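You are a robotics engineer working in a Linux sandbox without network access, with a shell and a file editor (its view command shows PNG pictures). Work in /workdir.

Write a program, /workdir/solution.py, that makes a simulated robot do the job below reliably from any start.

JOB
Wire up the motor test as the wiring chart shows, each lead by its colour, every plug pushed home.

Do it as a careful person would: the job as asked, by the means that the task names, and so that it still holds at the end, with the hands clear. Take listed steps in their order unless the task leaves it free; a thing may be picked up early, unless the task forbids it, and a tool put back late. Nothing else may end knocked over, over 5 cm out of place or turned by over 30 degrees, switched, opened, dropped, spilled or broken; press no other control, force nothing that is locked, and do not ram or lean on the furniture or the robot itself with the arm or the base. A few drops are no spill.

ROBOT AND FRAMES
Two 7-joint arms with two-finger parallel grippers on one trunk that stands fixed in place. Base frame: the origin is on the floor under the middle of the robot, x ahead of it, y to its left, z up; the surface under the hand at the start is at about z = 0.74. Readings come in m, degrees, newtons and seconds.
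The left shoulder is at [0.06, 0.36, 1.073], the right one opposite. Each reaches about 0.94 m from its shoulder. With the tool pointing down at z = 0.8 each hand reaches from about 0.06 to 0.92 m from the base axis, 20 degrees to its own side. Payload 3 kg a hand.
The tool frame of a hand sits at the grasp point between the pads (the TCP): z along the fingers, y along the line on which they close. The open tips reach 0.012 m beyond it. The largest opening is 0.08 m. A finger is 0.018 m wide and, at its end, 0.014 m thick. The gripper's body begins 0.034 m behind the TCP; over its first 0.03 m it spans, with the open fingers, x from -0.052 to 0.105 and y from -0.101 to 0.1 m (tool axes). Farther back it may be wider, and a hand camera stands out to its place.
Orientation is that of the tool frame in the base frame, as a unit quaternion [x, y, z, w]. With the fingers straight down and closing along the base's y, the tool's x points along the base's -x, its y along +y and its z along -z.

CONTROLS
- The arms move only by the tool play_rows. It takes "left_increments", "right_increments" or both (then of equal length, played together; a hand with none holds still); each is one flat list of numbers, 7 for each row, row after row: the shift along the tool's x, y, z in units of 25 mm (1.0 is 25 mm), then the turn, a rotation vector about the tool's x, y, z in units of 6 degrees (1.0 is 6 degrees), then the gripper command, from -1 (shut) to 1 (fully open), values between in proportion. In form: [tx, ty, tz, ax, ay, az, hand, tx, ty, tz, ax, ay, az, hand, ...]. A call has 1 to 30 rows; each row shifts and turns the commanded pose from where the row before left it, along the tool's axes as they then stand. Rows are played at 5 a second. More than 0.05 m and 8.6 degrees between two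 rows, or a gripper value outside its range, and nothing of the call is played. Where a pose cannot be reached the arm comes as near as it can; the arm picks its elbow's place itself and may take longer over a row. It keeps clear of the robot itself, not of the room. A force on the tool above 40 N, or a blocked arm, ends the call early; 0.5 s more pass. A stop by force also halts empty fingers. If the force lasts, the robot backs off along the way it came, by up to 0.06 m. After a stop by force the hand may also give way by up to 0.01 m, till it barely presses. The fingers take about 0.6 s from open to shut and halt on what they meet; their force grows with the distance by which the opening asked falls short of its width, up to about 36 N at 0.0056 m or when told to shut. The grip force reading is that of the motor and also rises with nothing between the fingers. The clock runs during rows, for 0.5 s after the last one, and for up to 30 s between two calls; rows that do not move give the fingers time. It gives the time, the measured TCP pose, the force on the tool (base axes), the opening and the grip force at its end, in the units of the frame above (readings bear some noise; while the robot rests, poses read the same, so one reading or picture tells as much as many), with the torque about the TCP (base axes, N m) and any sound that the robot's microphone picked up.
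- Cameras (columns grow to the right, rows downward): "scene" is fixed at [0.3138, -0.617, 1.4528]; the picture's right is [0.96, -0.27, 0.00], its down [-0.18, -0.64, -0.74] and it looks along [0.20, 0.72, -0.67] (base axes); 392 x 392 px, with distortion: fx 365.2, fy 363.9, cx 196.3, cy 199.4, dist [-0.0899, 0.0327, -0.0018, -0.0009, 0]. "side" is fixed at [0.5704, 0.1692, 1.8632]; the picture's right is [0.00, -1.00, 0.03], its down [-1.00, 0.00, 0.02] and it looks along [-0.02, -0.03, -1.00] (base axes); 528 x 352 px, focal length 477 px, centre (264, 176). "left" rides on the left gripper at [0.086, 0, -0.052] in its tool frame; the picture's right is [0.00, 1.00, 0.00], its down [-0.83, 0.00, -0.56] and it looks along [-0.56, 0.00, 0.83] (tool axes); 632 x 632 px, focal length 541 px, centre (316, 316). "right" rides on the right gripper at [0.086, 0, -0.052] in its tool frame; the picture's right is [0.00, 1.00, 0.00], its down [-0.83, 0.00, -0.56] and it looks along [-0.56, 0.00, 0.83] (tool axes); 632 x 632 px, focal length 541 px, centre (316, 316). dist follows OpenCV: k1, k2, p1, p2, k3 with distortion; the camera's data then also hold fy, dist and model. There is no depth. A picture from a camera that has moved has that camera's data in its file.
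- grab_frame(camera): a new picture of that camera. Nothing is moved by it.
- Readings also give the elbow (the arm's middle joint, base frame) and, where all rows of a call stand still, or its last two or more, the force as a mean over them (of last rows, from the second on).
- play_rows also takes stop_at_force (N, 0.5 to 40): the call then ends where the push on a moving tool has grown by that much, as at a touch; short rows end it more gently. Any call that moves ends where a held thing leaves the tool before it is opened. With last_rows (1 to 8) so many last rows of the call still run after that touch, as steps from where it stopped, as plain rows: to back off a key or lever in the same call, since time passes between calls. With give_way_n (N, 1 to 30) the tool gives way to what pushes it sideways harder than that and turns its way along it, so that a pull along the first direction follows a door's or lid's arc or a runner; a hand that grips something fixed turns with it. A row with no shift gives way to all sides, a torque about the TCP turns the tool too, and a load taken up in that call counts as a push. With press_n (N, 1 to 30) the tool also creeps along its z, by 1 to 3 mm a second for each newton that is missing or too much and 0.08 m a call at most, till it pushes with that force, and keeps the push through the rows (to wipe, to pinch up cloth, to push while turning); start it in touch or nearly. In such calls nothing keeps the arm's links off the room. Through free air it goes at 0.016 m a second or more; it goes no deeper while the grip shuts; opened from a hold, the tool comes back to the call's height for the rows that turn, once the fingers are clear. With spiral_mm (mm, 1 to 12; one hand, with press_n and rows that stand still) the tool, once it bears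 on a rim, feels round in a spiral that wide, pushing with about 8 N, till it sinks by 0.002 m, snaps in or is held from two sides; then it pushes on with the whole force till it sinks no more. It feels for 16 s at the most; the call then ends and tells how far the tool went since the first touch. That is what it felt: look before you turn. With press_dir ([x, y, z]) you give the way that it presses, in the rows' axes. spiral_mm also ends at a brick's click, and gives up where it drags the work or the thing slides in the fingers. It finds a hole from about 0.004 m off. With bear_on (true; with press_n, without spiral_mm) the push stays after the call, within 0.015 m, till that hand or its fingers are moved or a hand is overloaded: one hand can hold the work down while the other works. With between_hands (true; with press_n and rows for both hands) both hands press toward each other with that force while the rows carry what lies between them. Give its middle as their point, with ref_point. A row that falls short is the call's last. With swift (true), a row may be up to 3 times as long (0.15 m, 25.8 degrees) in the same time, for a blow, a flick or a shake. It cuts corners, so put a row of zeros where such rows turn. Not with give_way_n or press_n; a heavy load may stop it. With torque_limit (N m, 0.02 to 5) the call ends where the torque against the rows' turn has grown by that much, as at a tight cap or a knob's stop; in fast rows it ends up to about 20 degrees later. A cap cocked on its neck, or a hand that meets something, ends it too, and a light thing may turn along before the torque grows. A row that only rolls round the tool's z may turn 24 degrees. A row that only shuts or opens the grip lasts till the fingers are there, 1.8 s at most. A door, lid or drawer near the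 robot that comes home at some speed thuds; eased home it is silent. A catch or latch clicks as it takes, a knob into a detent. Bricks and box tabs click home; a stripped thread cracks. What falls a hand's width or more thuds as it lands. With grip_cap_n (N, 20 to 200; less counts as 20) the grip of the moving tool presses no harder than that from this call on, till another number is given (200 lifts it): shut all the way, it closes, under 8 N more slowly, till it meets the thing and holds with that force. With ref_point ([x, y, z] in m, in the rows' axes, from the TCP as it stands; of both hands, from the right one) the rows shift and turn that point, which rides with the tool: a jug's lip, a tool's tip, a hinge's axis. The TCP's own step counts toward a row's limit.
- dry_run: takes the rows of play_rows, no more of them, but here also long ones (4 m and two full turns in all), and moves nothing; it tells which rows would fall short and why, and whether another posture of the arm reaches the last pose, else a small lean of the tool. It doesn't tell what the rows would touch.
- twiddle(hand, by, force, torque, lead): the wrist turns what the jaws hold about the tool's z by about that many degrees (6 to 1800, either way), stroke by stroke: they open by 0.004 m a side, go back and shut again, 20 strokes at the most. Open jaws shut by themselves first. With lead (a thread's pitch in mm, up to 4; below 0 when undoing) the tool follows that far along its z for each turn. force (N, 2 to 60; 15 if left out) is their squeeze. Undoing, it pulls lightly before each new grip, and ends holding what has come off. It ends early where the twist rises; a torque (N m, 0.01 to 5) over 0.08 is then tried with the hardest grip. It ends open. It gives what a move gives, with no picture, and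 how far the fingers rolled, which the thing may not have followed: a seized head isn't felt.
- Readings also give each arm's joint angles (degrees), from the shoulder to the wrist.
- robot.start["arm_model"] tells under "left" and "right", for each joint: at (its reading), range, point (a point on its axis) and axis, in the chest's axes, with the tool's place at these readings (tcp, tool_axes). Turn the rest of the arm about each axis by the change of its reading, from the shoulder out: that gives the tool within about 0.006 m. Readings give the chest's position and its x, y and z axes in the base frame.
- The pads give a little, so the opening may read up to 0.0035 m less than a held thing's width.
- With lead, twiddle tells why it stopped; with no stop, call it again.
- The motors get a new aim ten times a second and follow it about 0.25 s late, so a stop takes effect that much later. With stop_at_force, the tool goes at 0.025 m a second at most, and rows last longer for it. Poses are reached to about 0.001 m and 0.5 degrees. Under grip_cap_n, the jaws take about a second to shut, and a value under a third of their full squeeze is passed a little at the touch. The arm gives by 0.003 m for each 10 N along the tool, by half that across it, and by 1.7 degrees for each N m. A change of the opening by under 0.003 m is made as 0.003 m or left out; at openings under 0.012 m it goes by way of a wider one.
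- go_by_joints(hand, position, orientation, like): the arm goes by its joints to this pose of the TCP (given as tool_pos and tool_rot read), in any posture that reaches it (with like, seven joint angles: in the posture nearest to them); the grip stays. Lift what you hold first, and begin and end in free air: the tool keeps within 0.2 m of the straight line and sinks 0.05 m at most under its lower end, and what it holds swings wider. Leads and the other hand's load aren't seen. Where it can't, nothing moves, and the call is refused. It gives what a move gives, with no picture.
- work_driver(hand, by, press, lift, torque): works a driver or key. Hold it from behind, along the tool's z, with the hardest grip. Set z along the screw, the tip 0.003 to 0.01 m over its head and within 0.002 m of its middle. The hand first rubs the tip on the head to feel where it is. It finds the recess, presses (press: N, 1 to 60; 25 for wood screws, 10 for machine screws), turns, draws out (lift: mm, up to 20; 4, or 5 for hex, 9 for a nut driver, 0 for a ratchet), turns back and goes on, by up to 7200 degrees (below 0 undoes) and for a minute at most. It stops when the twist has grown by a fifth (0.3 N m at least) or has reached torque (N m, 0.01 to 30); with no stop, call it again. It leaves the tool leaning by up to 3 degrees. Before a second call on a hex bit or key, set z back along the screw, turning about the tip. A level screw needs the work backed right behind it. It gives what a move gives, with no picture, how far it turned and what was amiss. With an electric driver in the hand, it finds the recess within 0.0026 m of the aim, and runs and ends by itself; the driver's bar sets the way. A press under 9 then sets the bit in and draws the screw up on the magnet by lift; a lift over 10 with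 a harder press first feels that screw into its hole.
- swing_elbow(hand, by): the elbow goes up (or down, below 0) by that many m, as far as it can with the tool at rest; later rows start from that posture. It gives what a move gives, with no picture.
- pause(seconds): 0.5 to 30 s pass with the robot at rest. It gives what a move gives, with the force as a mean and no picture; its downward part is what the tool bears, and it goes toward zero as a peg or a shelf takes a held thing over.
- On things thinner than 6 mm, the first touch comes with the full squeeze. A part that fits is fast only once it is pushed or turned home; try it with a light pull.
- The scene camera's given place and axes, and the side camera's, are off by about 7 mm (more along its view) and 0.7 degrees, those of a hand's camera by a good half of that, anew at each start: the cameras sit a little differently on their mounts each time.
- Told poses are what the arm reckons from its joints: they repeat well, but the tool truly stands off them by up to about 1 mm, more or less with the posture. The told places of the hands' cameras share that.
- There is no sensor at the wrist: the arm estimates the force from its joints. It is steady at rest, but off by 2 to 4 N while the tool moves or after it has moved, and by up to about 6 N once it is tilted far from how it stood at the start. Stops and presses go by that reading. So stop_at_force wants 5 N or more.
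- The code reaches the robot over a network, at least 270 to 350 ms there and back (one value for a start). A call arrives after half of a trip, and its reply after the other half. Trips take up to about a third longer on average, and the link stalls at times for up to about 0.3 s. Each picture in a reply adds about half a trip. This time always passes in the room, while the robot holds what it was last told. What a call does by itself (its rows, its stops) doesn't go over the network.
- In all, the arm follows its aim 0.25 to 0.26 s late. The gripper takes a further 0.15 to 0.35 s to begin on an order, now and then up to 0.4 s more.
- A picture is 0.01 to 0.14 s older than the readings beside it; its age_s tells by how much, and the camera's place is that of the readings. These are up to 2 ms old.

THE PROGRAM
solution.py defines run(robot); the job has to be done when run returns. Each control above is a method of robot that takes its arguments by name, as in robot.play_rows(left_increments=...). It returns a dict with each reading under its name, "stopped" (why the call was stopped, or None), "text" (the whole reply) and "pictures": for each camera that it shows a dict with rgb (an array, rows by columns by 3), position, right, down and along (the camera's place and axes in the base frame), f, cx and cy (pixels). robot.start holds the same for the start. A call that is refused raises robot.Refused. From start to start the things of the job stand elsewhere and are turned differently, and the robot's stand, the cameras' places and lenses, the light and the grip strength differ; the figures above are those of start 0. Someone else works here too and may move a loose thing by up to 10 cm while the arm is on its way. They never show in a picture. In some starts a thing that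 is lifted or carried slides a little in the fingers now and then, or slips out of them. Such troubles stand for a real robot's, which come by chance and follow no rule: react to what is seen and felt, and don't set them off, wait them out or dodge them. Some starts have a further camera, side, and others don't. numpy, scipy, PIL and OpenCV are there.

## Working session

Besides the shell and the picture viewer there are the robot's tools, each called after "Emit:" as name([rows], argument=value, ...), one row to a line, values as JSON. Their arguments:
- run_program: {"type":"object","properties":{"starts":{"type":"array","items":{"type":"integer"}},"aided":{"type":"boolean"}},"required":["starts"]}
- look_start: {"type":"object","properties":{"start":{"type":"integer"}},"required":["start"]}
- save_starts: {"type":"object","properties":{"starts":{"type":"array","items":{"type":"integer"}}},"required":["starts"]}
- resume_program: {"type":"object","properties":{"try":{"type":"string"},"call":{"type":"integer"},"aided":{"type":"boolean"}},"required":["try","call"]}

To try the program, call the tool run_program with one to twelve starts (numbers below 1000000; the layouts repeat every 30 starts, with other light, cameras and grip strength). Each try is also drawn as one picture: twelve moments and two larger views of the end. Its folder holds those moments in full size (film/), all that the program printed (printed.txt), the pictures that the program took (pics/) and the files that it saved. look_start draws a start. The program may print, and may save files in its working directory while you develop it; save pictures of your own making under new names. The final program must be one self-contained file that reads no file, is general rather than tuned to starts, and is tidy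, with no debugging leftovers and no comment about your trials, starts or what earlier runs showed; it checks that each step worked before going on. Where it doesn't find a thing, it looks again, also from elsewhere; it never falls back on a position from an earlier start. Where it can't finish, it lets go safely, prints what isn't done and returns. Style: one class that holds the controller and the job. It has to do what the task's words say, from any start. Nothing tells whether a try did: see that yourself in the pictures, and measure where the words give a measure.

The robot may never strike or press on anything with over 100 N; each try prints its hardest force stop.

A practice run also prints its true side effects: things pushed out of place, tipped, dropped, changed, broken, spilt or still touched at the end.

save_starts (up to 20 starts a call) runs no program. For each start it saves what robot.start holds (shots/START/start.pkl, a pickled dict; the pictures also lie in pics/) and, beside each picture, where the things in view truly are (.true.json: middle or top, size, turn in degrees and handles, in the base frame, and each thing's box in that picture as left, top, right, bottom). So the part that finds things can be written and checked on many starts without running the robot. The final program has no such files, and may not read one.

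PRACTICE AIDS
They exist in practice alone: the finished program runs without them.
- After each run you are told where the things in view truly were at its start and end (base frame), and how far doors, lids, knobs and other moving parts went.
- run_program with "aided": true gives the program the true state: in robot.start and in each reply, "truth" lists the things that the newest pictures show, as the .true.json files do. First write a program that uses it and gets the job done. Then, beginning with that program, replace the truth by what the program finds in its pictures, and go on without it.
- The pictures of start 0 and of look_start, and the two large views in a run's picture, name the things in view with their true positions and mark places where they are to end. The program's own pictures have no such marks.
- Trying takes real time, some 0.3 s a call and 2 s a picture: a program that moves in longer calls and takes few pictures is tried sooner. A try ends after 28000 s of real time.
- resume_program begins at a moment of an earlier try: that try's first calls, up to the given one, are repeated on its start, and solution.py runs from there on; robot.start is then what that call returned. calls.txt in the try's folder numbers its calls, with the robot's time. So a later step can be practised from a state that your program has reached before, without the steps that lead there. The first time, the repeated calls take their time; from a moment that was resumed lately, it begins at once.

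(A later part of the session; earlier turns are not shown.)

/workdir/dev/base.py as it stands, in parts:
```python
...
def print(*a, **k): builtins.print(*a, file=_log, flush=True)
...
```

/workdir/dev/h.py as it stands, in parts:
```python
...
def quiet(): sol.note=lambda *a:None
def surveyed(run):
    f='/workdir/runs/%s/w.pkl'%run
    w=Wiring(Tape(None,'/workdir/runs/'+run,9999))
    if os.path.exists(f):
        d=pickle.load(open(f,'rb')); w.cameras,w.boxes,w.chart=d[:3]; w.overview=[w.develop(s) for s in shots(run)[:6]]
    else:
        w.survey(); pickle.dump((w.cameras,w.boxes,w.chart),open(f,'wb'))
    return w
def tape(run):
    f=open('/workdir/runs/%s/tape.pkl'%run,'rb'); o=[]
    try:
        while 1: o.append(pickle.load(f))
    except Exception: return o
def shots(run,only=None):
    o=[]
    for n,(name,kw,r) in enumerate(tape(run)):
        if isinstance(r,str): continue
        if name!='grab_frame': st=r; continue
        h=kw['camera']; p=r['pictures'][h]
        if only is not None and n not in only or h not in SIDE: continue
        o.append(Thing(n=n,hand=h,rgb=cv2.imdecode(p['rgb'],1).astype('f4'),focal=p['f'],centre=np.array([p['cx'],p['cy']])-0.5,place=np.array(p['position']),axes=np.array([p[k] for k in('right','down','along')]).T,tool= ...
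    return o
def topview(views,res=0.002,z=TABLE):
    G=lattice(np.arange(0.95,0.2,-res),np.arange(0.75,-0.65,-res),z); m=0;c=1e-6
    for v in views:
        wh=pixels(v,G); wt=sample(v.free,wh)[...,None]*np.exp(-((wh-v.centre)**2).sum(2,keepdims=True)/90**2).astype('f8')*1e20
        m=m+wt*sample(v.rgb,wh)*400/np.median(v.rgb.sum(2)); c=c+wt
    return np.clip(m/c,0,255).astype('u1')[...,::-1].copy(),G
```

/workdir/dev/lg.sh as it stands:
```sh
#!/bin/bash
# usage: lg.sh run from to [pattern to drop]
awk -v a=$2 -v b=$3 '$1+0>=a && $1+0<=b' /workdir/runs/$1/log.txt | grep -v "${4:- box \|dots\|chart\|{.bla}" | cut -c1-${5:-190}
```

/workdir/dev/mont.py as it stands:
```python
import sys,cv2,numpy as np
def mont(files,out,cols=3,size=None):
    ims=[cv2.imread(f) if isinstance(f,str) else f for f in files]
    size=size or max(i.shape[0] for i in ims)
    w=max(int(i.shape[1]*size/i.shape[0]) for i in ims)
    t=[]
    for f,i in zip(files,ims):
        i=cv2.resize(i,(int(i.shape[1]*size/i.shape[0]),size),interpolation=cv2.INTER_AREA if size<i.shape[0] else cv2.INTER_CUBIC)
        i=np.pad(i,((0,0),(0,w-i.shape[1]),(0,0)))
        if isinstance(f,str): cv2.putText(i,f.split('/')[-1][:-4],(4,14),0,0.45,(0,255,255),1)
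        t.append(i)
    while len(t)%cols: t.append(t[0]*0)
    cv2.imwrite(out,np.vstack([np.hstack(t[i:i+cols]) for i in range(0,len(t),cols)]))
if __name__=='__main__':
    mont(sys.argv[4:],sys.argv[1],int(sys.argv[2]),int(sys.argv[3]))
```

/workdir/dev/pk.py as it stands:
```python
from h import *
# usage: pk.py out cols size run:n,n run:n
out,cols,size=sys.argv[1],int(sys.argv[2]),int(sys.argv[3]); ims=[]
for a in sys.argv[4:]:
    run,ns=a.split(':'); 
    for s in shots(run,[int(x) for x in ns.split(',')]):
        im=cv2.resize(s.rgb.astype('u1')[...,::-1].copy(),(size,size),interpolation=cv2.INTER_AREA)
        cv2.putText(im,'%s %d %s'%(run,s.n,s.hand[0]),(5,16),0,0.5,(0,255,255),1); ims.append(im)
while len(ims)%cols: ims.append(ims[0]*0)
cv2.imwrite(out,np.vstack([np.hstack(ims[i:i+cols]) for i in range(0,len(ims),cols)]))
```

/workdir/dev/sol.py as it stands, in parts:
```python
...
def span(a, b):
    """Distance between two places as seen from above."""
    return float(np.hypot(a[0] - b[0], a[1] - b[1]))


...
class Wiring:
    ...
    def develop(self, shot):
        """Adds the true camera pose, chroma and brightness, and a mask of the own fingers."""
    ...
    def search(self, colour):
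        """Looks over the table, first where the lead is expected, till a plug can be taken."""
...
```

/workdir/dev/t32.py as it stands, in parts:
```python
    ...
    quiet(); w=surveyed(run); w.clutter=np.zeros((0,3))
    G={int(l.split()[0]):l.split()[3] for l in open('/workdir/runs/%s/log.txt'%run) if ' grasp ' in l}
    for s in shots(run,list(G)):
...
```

```bash
cd /workdir/dev; cat > mv.py <<'E'
# prints when seated plugs (hence boxes) moved, per the truth log
from h import *
for run in sys.argv[1:]:
    seats=[]; prev=0
    homes=[int(l.split()[0]) for l in open('/workdir/runs/%s/log.txt'%run) if ' home ' in l]
    for n,(name,kw,r) in enumerate(tape(run)):
        if name!='grab_frame' or isinstance(r,str) or not r.get('truth'): continue
        for t in r['truth']:
            if t['name'].endswith('plug') and t['tilt']<6 and min(abs(t['centre'][2]-z) for z in (.783,.801,.821))<0.0015:
                c=np.array(t['centre']); m=[s for s in seats if s[0]==t['name'] and abs(s[1][2]-c[2])<0.004]
                m=min(m,key=lambda s:span(s[1],c)) if m else None
                if m is None or (span(m[1],c)>0.04 and t['name'][0]=='y' and sum(s[0]==t['name'] for s in seats)<2): seats.append([t['name'],c,n]); continue
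                if span(m[1],c)>0.003: print(run,'calls %d-%d'%(m[2],n),t['name'],m[1],'->',c)
                m[1]=c; m[2]=n
E
python3 mv.py 024_start{14,17,8,3,12,13,15,16} 022_start{2,4,5,6,9,10,11}; ./lg.sh 024_start14 205 230 ' box \|fingers\|rise\| held\|hindr' 170
```

```text
024_start14 calls 171-179 green plug [ 0.519 -0.185  0.801] -> [ 0.558 -0.217  0.801]
024_start14 calls 564-571 black plug [0.592 0.145 0.783] -> [0.539 0.241 0.784]
024_start14 calls 564-571 green plug [ 0.525 -0.043  0.783] -> [0.527 0.042 0.783]
024_start14 calls 564-571 purple plug [0.532 0.147 0.783] -> [0.481 0.225 0.783]
024_start17 calls 154-162 green plug [ 0.44  -0.086  0.801] -> [ 0.43  -0.223  0.802]
024_start17 calls 154-162 green plug [0.461 0.049 0.783] -> [0.482 0.019 0.784]
022_start10 calls 147-154 green plug [ 0.55  -0.187  0.801] -> [ 0.537 -0.164  0.801]
206  456    move right [0.5931 0.1456 0.99  ] [200.  -0.   0.] err [ 0.1  0.3 -1.2] F [-0.2  1.2  1.3] w 0.0244 q [  41   39    4   74   -2   67 -155]
206  456 ===== black ['supply NEG']
207  459    swing right [ 0.42 -0.48  1.1 ] [90.  0.  0.] [ -17  -31   -1  145   -1   66 -108] None
208  464    swing left [0.3382 0.08   1.0511] [ 0.  0. 15.] [ 59 -20 -17 140   5  70  41] None
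209  465    move left [0.3382 0.08   1.0511] [ 0.  0. 15.] err [0.2 0.6 0.3] F [ 1.6  1.7 -2.1] w 0.0444 q [ 59 -20 -17 140   5  70  41]
211  470    move left [0.3982 0.0241 0.8552] [48.  0.  0.] err [-0.6  1.  -1.2] F [ 0.8 -0.2 -0.4] w 0.0244 q [ 52  11  -7 142   2  28  92]
212  470 grasp black left [0.3977 0.0253 0.7551] [48.  0.  0.]  0 cost 2.4 score 0.90 [0.3977 0.0253 0.7459] -120 TRUE [([0.592, 0.145, 0.783], 15.0, 1), ([0.396, 0.022, 
213  472    move left [0.3977 0.0253 0.7901] [48.  0.  0.] err [ 0.6 -0.1  0.1] F [ 0.   0.1 -1.3] w 0.0244 q [ 52  21  -6 141   7  18  87]
214  475    move left [0.3977 0.0253 0.7551] [48.  0.  0.] err [-0.1 -0.1 -0.3] F [ 1.9  0.5 -0.9] w 0.0244 q [ 51  27  -4 139   9  14  86]
216  479    move left [0.3977 0.0253 0.97  ] [48.  0.  0.] err [-0.5  1.4  0.3] F [ 2.7  0.6 -1.8] w 0.0107 q [ 54  -4  -9 140  -1  44  93]
217  482    move left [0.4425 0.1421 1.0294] [90.  0. 35.] err [ 0.3  0.1 -0.6] F [ 0.9 -0.9 -2.7] w 0.0107 q [ 48 -22 -27 152  37  40  85]
217  482    move right [ 0.4425 -0.0829  1.0875] [ 90.   0. -75.] err [-1.3  0.2  1.6] F [ 0.2  1.3 -0.5] w 0.0244 q [  19  -16   -2  149   90   68 -131]
219  486    move right [0.4418 0.1107 1.0343] [ 90.   0. -75.] err [0.1 0.1 0. ] F [ 0.9 -0.3 -0.5] w 0.0244 q [  31    6   11  132  111   50 -139]
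222  493    move left [0.442  0.1433 1.0165] [ 90.   0. 125.] err [ 0.6 -1.6 -0.1] F [-2.1 -1.2 -4.2] w 0.0296 q [ 47  34 -45 146 114 145  21]
226  498    move right [0.4418 0.0528 1.0498] [ 90.   0. -75.] err [-0.7 -0.2 -0.8] F [-0.3  1.1 -0.4] w 0.0264 q [  27   -2    8  139  107   56 -138]
227  502    move left [0.4427 0.1423 1.0166] [45.  0.  0.] err [-0.2  0.2 -0.1] F [ 2.  -0.3 -0.9] w 0.011 q [ 129   56 -108  139   54   76   34]
227  502    move right [ 0.42 -0.48  1.1 ] [90.  0.  0.] err [1.1 0.6 3.1] F [-1.2  0.4  1.2] w 0.0264 q [ -15  -32   -3  145   -2   66 -106]
227  502 insert supply NEG left yaw -180.0597564081918
228  508    swing left [0.6782 0.1585 0.9672] [-180.    0.    0.] [  16   23    2  102   -2   54 -161] None
229  510    move left [0.6782 0.1585 0.9082] [-180.    0.    0.] err [-0.2 -0.5 -0.2] F [ 2.   0.1 -0.7] w 0.011 q [  15   28    3  104   -2   48 -161]
230  510 ring [-5.4 -2.8  0. ] 0.10
```

```bash
cd /workdir/dev; python3 pk.py ../v/a.png 3 500 024_start14:230,232,171,383,386,560; ./lg.sh 024_start14 377 392 ' box \|rise\| held\|hindr' 170; ./lg.sh 024_start14 553 571 ' box \|rise\| held\|hindr' 150
```

```text
377  706 SLID the black plug did not find the socket supply NEG
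377  706 SETBACK the black plug did not find the socket supply NEG 
378  707    move left [0.6765 0.1541 0.95  ] [-181.    0.    4.] err [-0.8 -0.7  0.7] F [ 2.8 -0.6 -1.2] w 0.011 q [  17   23    2  107   -3   46 -160]
378  707 spot [0.36  0.2   0.746] cost 0.0 room 0.152 apart 0.195 anchor 0.239
379  712    swing left [0.36 0.2  0.97] [-13.   0.   0.] [  0 -32  31 163  22  48  -1] None
380  714    move left [0.36   0.2    0.8191] [-13.   0.   0.] err [-0.1  1.3 -0.4] F [ 0.8 -1.  -1.1] w 0.011 q [-14   3  39 166 -10  12  22]
381  717    move left [0.36   0.2    0.7811] [-13.   0.   0.] err [ 0.5 -0.9  0.4] F [1.8 0.5 1. ] w 0.011 q [  0  13  19 162 -38   7  43]
382  719    fingers left 0.026 0.0261 0.1
383  720    move left [0.36 0.2  0.87] [-13.   0.   0.] err [-0.1 -0.6 -0.1] F [-1.   1.9 -2.6] w 0.0261 q [-10 -13  44 166  22  24   0]
384  720 shake
385  725    move left [0.36 0.2  0.87] [-13. -25.  25.] err [-0.   0.3  0.8] F [-1.   2.4 -1.4] w 0.08 q [-34   2  51 151  28  56 -23]
386  727    move left [0.36 0.2  0.87] [-13.   0.   0.] err [-0.4  0.3  0.1] F [ 1.6  0.  -0.3] w 0.08 q [-28 -19  66 165  38  29 -11]
387  727 shake
388  731    move left [0.36 0.2  0.87] [-13.  25. -25.] err [ 0.3  0.1 -0.4] F [ 1.1 -1.2  0.2] w 0.0041 q [ -66  -29  123  146  147  -20 -107]
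389  733    move left [0.36 0.2  0.87] [-13.   0.   0.] err [0.4 0.7 0.5] F [ 1.2 -1.1 -1.3] w 0.0041 q [-123  -12  161  139  165  -27 -142]
389  733 ===== black ['supply NEG']
390  734    move left [0.3604 0.2007 0.97  ] [-13.   8.  -8.] err [ -0.4  -0.1 -57.5] F [ 2.  -0.9 -2.8] w 0.0041 q [-122   -6  159  138  164  -33 -143]
391  741    swing left [0.3382 0.2    1.0511] [ 0.  0. 15.] [ 26 -31   0 150   7  74  24] None
392  742    move left [0.3382 0.2    1.0511] [ 0.  0. 15.] err [ 0.2 -0.3  0.2] F [ 0.9 -0.2 -0.5] w 0.0441 q [ 26 -31   0 150   7  75  24]
553  977 SLID the black plug did not find the socket supply NEG
553  977 SETBACK the black plug did not find the socket supply NEG 
554  979    move left [0.6762 0.1537 0.95  ] [-180.   -0.   12.] err [ 0.4  1.4 -0.4] F [ 2.   0.7 -0.9] w 0.011 q [  18   21    1  113   -8   36 -155
554  979 spot [0.36  0.08  0.746] cost 0.0 room 0.146 apart 0.305 anchor 0.242
555  980    move left [0.6766 0.1551 0.97  ] [-180.   -0.   12.] err [-0.1 -0.2  0. ] F [ 2.3  1.3 -2.9] w 0.011 q [  17   19    2  112   -8   39 -156
556  986    swing left [0.36 0.08 0.97] [16.  0.  0.] [ 26 -16  18 151   7  44  53] None
557  987    move left [0.36   0.08   0.8188] [16.  0.  0.] err [ 0.6 -0.2 -0.2] F [2.9 1.  0.2] w 0.011 q [ 24  10  16 154 -10  17  66]
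558  990    move left [0.36   0.08   0.7808] [16.  0.  0.] err [-0.4  0.4  0.3] F [ 1.1  1.1 -0.1] w 0.011 q [ 29  18  10 152 -17  11  72]
559  991    fingers left 0.026 0.0261 0.0
560  993    move left [0.36 0.08 0.87] [16.  0.  0.] err [-0.2 -0.3 -0.1] F [-0.6  0.3 -3.4] w 0.0261 q [ 23   0  20 155   0  25  59]
561  993 shake
562  997    move left [0.36 0.08 0.87] [ 16. -25.  25.] err [ 0.2 -0.5 -0.3] F [-0.4  0.7 -2.1] w 0.08 q [ 11   3  23 151  57  41  -5]
563  999    move left [0.36 0.08 0.87] [16.  0.  0.] err [0.6 0.5 0.3] F [ 1.1 -0.7 -0.9] w 0.08 q [ 17   0  26 154   0  25  59]
564  999 shake
565 1005    move left [0.36 0.08 0.87] [ 16.  25. -25.] err [-0.7  0.3  0.1] F [ 1.1 -0.1 -1. ] w 0.0035 q [-47 -28 105 147  -7  41  71]
566 1007    move left [0.36 0.08 0.87] [16.  0.  0.] err [ 0.8 -0.2  0.5] F [ 0.7  0.1 -1.5] w 0.0035 q [-55  -1  98 154   3  25  57]
567 1010    swing right [ 0.42 -0.48  1.1 ] [0. 0. 0.] [-20 -31   1 145   1  66 -19] None
568 1012    move left [0.3608 0.0798 0.97  ] [16. -0.  0.] err [ 0.4  0.7 -0.5] F [ 0.6  0.1 -2.9] w 0.0035 q [-81  26 122 150 -30  48  81]
569 1016    swing left [0.42 0.48 1.1 ] [0. 0. 0.] [-19 -31   0 145   0  66 -19] None
570 1019    move left [0.5746 0.47   1.1541] [ 0.  0. 22.] err [0.4 2.2 4. ] F [-0.4  1.3 -1.4] w 0.0435 q [-16   8   6  92  -4 101 -10]
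570 1019    move right [ 0.5746 -0.36    1.1541] [ 0.  0. 22.] err [-1.3 -0.6  0.6] F [-1.   1.8 -0.8] w 0.0444 q [-12   6  13  96  -1 100   1]
```

View /workdir/v/a.png

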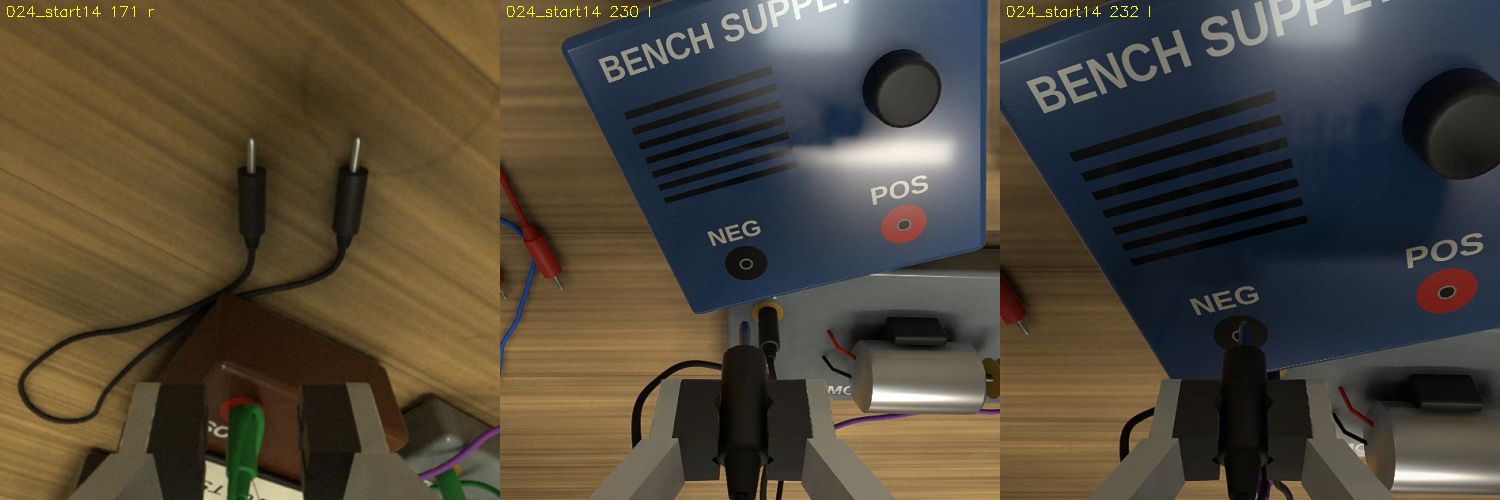

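```bash
cd /workdir/dev; grep "grasp \|outward" ../runs/024_start17/log.txt | cut -c1-150 | sed -n 5,6p; ./lg.sh 024_start14 14 28 ' box \|rise\|hindr' 170; python3 pk.py ../v/a.png 4 400 024_start14:5,14,30,384,387,561,564 024_start17:154
```

```text
154  344 grasp black left [ 0.3772 -0.1154  0.755 ] [20.  0.  0.]  0 cost 2.0 score 0.84 [ 0.3772 -0.1154  0.7458] -160 TRUE [([0.352, -0.081, 0.746],
157  352 outward
 14   32 grasp green left [0.606  0.2408 0.7551] [-8.  0.  0.]  0 cost 1.7 score 0.88 [0.606  0.2408 0.7459] 172 TRUE [([0.603, 0.242, 0.746], -188.0, 90), ([0.597, 0.201
 15   35    move left [0.606  0.2408 0.7901] [-8.  0.  0.] err [0.5 1.4 0.7] F [ 2.9  0.3 -0.2] w 0.02 q [  6  30   5 124  -6  26   8]
 16   37    move left [0.606  0.2408 0.7551] [-8.  0.  0.] err [-0.4 -0.4 -0.1] F [ 1.6 -0.8  1.9] w 0.02 q [  7  35   4 123  -6  23   9]
 17   39    fingers left 0 0.0107 32.1
 18   42    move left [0.6456 0.2349 0.97  ] [-8.  0.  0.] err [-0.3  0.2 -1. ] F [ 1.4 -0.4 -2.8] w 0.0107 q [  5  15   7 114  -2  51   5]
 18   42 spot [0.34  0.1   0.746] cost 0.0 room 0.167 apart 0.256 anchor 0.234
 19   47    move left [0.3034 0.134  1.22  ] [20.  0.  0.] err [-1.3  0.3 -1.8] F [ 1.4 -0.1  0.6] w 0.0107 q [ 15 -44  19 134  13  88  48]
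 20   51    move left [0.4743 0.1224 1.0297] [90.  0. 35.] err [-0.8 -0.2  0.4] F [ 0.2  0.4 -2.3] w 0.0107 q [  4 -14  17 144  52  48  76]
 20   51    move right [ 0.4743 -0.1026  1.0875] [ 90.   0. -75.] err [ 0.  -0.   0.1] F [-1.1 -0.5 -1.1] w 0.0261 q [  16  -12   -4  144   86   70 -131]
 21   51 held score 2.61 sides 0.92 face 0.79 front [8.2 0.5 6.6] slant 154.8 TRUE [[5.0, -0.4, 15.8, -77.0, 168]]
 21   51 SETBACK the green plug lay the wrong way in the fingers 
 21   51 spot [0.42  0.32  0.746] cost 0.0 room 0.172 apart 0.062 anchor 0.234
 22   56    swing right [ 0.42 -0.48  1.1 ] [90.  0.  0.] [ -17  -31   -2  145   -1   66 -108] None
 23   62    swing left [0.42 0.32 0.97] [-110.    0.    0.] [ 31 -26 -26 159 -16  46 -91] None
 24   63    move left [0.42   0.32   0.8286] [-110.    0.    0.] err [0.6 0.1 0.5] F [1.2 0.5 0.8] w 0.0107 q [  40    3  -32  162    7   15 -109]
 25   66    move left [0.42   0.32   0.7906] [-110.    0.    0.] err [0.3 0.7 0.9] F [1.7 1.7 3. ] w 0.0107 q [  32   12  -19  160   26    9 -123]
 26   67    fingers left 0.026 0.0255 0.1
 27   69    move left [0.42 0.32 0.87] [-110.    0.    0.] err [-0.5  0.1 -0.3] F [ 1.1 -0.8  0. ] w 0.0255 q [ 43  -8 -40 163 -14  24 -94]
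 28   69 ===== green ['stand D', 'voltmeter POS']
```

View /workdir/v/a.png

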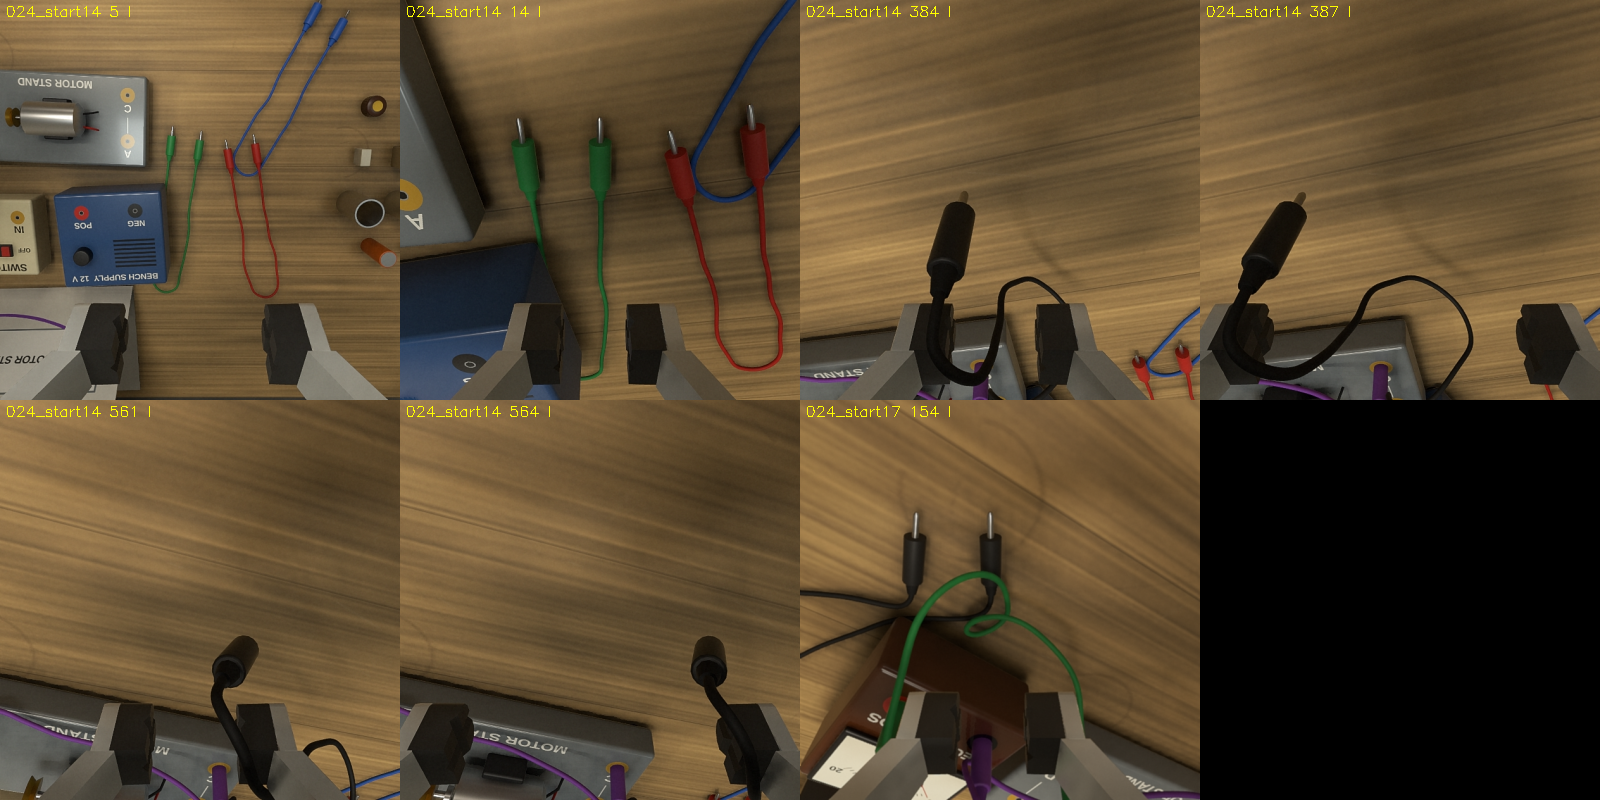

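```bash
cd /workdir; python3 - <<'E'
import re,glob,collections,numpy as np
D=collections.defaultdict(list)
for f in sorted(glob.glob('runs/02[24]_start*/log.txt')):
    bad='024_start14' in f or '024_start17' in f
    for l in open(f):
        m=re.search(r'insert (\S+ \S+)',l)
        if m: s=m[1]; k=0
        m=re.search(r'(\d+) +\d+ ring \[(.*?)\] (\S+)',l)
        if m:
            d=np.hypot(*np.array(m[2].split(),float)[:2]); k+=1
            if bad and int(m[1])>165: D['BAD '+f[9:16]+s].append('%s/%.0f'%(m[3][1:],d))
            else: D[s].append((float(m[3]),round(d,1),k))
for s,v in D.items():
    if s[0]=='B': print(s,' '.join(v))
    else: print(s,'min',sorted((a,k) for a,b,k in v)[:5],'med',np.median([a for a,b,k in v]),'maxd',sorted(float(b) for a,b,k in v)[-3:])
E
grep " box " runs/024_start17/log.txt | cut -c1-130; grep "seated" runs/024_start15/log.txt | cut -c1-300
```

```text
stand D min [(0.23, 1), (0.24, 1), (0.24, 1), (0.24, 1), (0.24, 1)] med 0.31 maxd [3.8, 4.7, 6.8]
voltmeter POS min [(0.35, 1), (0.36, 1), (0.36, 1), (0.36, 1), (0.36, 2)] med 0.39 maxd [3.4, 3.5, 4.5]
voltmeter NEG min [(0.16, 2), (0.26, 1), (0.27, 2), (0.28, 1), (0.28, 3)] med 0.36 maxd [2.5, 2.7, 3.0]
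stand C min [(0.11, 1), (0.28, 2), (0.32, 2), (0.32, 2), (0.32, 2)] med 0.34 maxd [2.7, 3.3, 3.3]
stand A min [(0.21, 1), (0.22, 1), (0.23, 1), (0.25, 1), (0.28, 1)] med 0.31 maxd [2.5, 2.5, 3.1]
supply NEG min [(0.35, 2), (0.36, 1), (0.37, 1), (0.37, 2), (0.38, 1)] med 0.415 maxd [3.8, 4.1, 5.4]
stand B min [(0.19, 1), (0.2, 2), (0.21, 3), (0.21, 4), (0.22, 1)] med 0.28 maxd [3.2, 3.5, 3.5]
ammeter NEG min [(0.11, 1), (0.17, 1), (0.17, 2), (0.18, 1), (0.18, 2)] med 0.215 maxd [4.2, 4.5, 4.6]
supply POS min [(0.59, 1), (0.6, 2), (0.6, 2), (0.61, 2), (0.62, 2)] med 0.68 maxd [1.8, 2.2, 3.0]
switch IN min [(0.17, 1), (0.2, 1), (0.23, 2), (0.24, 1), (0.25, 2)] med 0.275 maxd [3.5, 3.9, 4.9]
ammeter POS min [(0.44, 1), (0.49, 2), (0.49, 2), (0.5, 1), (0.51, 2)] med 0.55 maxd [2.5, 3.0, 3.7]
switch OUT min [(0.23, 1), (0.24, 1), (0.24, 1), (0.24, 2), (0.24, 2)] med 0.27 maxd [2.6, 2.9, 5.4]
BAD start14stand A .28/1 .34/1
BAD start14supply NEG .10/6 .10/1 .10/0 .10/0 .10/0 .11/0 .10/0 .11/1 .10/0 .10/0 .12/0 .10/0 .46/2 .42/1
BAD start14stand B .07/11 .06/16 .06/17 .06/14 .07/13 .05/9 .05/19 .10/18 .04/4
BAD start17stand A .04/14 .04/14 .04/15 .04/14 .04/15 .04/14 .04/14 .04/14 .05/14 .04/15 .06/12 .04/14 .10/14 .08/18 .08/2 .04/3 .09/15 .07/15 .10/8 .04/5 .15/17 .32/0
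BAD start17supply NEG .47/2 .38/0
BAD start17stand B .05/12 .05/12 .06/13 .05/12 .05/10 .05/11 .11/20 .07/5 .19/15 .17/1
  9   10 box supply [(([0.618, 0.219]), 0, 0.89), (([0.977, 0.177]), -30, 0.18), (([0.611, 0.173]), 36, -0.08)]
  9   10 box switch [(([0.666, 0.077]), 2, 1.31), (([0.679, 0.117]), -36, 0.56), (([ 0.589, -0.063]), -30, 0.4)]
  9   10 box ammeter [(([ 0.635, -0.056]), 0, 1.28), (([ 0.442, -0.058]), -6, 0.86), (([0.993, 0.165]), -36, 0.74)]
  9   10 box voltmeter [(([ 0.442, -0.058]), -6, 1.17), (([ 0.448, -0.024]), -33, 0.57), (([ 0.438, -0.083]), 24, 0.56)]
  9   10 box stand [(([0.494, 0.144]), -2, 0.95), (([ 1.046, -0.112]), 24, 0.26), (([1.06 , 0.023]), -36, 0.25)]
198  432 box ammeter [(([ 0.635, -0.057]), -1, 1.27), (([0.949, 0.144]), 87, 0.8), (([1.005, 0.143]), -90, 0.73)]
198  432 box voltmeter [(([ 0.439, -0.197]), -30, 1.0), (([ 0.461, -0.172]), -57, 0.78), (([ 0.634, -0.057]), 0, 0.67)]
198  432 box stand [(([0.5  , 0.116]), 7, 0.67), (([ 1.079, -0.022]), -54, 0.23), (([ 1.046, -0.13 ]), 21, 0.22)]
247  538 box ammeter [(([ 0.635, -0.056]), 0, 1.26), (([0.948, 0.145]), 84, 0.81), (([1.004, 0.142]), -90, 0.77)]
247  538 box stand [(([0.5  , 0.116]), 7, 0.67), (([ 1.076, -0.013]), -51, 0.23), (([ 1.048, -0.117]), 24, 0.22)]
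303  663 box ammeter [(([ 0.635, -0.056]), 0, 1.27), (([0.948, 0.143]), 90, 0.81), (([0.994, 0.165]), -39, 0.75)]
303  663 box stand [(([0.5  , 0.116]), 7, 0.66), (([ 1.078, -0.015]), -51, 0.24), (([ 1.046, -0.13 ]), 21, 0.22)]
586 1221 box ammeter [(([ 0.635, -0.057]), 0, 1.28), (([0.632, 0.213]), 9, 1.08), (([0.609, 0.183]), 90, 1.0)]
586 1221 box stand [(([0.658, 0.23 ]), -87, 0.38), (([0.659, 0.194]), 90, 0.4), (([ 1.062, -0.01 ]), 39, 0.28)]
706 1426 box ammeter [(([ 0.635, -0.057]), 0, 1.27), (([0.632, 0.213]), 9, 1.07), (([0.611, 0.193]), 69, 1.0)]
706 1426 box stand [(([0.658, 0.228]), -87, 0.39), (([0.659, 0.194]), 90, 0.4), (([ 1.062, -0.01 ]), 39, 0.29)]
722 1458 box ammeter [(([ 0.635, -0.057]), 0, 1.26), (([0.633, 0.213]), 9, 1.07), (([0.611, 0.193]), 69, 1.0)]
722 1458 box stand [(([0.658, 0.228]), -87, 0.39), (([0.659, 0.194]), 90, 0.39), (([ 1.062, -0.01 ]), 39, 0.28)]
416  899 seated {'stand D': 0.96, 'voltmeter POS': 0.55, 'voltmeter NEG': 0.98, 'stand C': 0.98, 'stand A': 0.98, 'supply NEG': 0.95, 'stand B': 0.96, 'ammeter NEG': 0.99, 'supply POS': 0.93, 'switch IN': 0.97, 'ammeter POS': 0.0, 'switch OUT': 0.99}
```

```bash
cd /workdir/dev; cat > t33.py <<'E'
from h import *
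import re
quiet()
CASES=[('024_start17',198),('024_start17',586),('024_start17',706),('024_start14',578),('024_start14',684),('024_start14',755),('022_start10',501),('024_start15',427),('022_start8',183)]
def case(run,n):
    w=surveyed(run); L=open('/workdir/runs/%s/log.txt'%run).read().splitlines(); col=None
    for l in L:
        if int(l.split()[0])>n: break
        if '=====' in l: col=l.split()[3]; w.laid[col]=np.zeros(3)
        m=re.search(r' home (\S+ \S+)',l)
        if m: w.home[m[1]]=col
    T=tape(run); ns=[k for k in range(n-12,min(n+1,len(T))) if T[k][0]=='grab_frame'][-6:]
    return w,[w.develop(s) for s in shots(run,ns)]
if __name__=='__main__':
    ims=[]
    for c in CASES[:2]+CASES[3:5]+CASES[6:8]:
        w,V=case(*c); im,G=topview(V,0.001,0.775); ims.append(cv2.resize(im[80:650,400:1080],None,fx=.75,fy=.75))
    cv2.imwrite('../v/a.png',np.vstack([np.hstack(ims[:3]),np.hstack(ims[3:])]))
E
tail -3 ../runs/024_start15/log.txt | cut -c1-50; grep " box " ../runs/024_start15/log.txt | cut -c1-130|tail -2; python3 t33.py | tail -3
```

```text
425  914    move right [ 0.3542 -0.14    1.1171] [
428  918    move left [0.42 0.48 1.1 ] [0. 0. 0.] 
429  921    swing right [ 0.42 -0.48  1.1 ] [0. 0.
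  9   11 box voltmeter [(([ 0.566, -0.212]), -2, 1.23), (([ 0.57 , -0.183]), -27, 0.6), (([ 0.569, -0.245]), 24, 0.54)]
  9   11 box stand [(([ 0.618, -0.005]), -1, 0.97), (([0.71 , 0.041]), 8, 0.4), (([0.841, 0.056]), 0, 0.28)]
```

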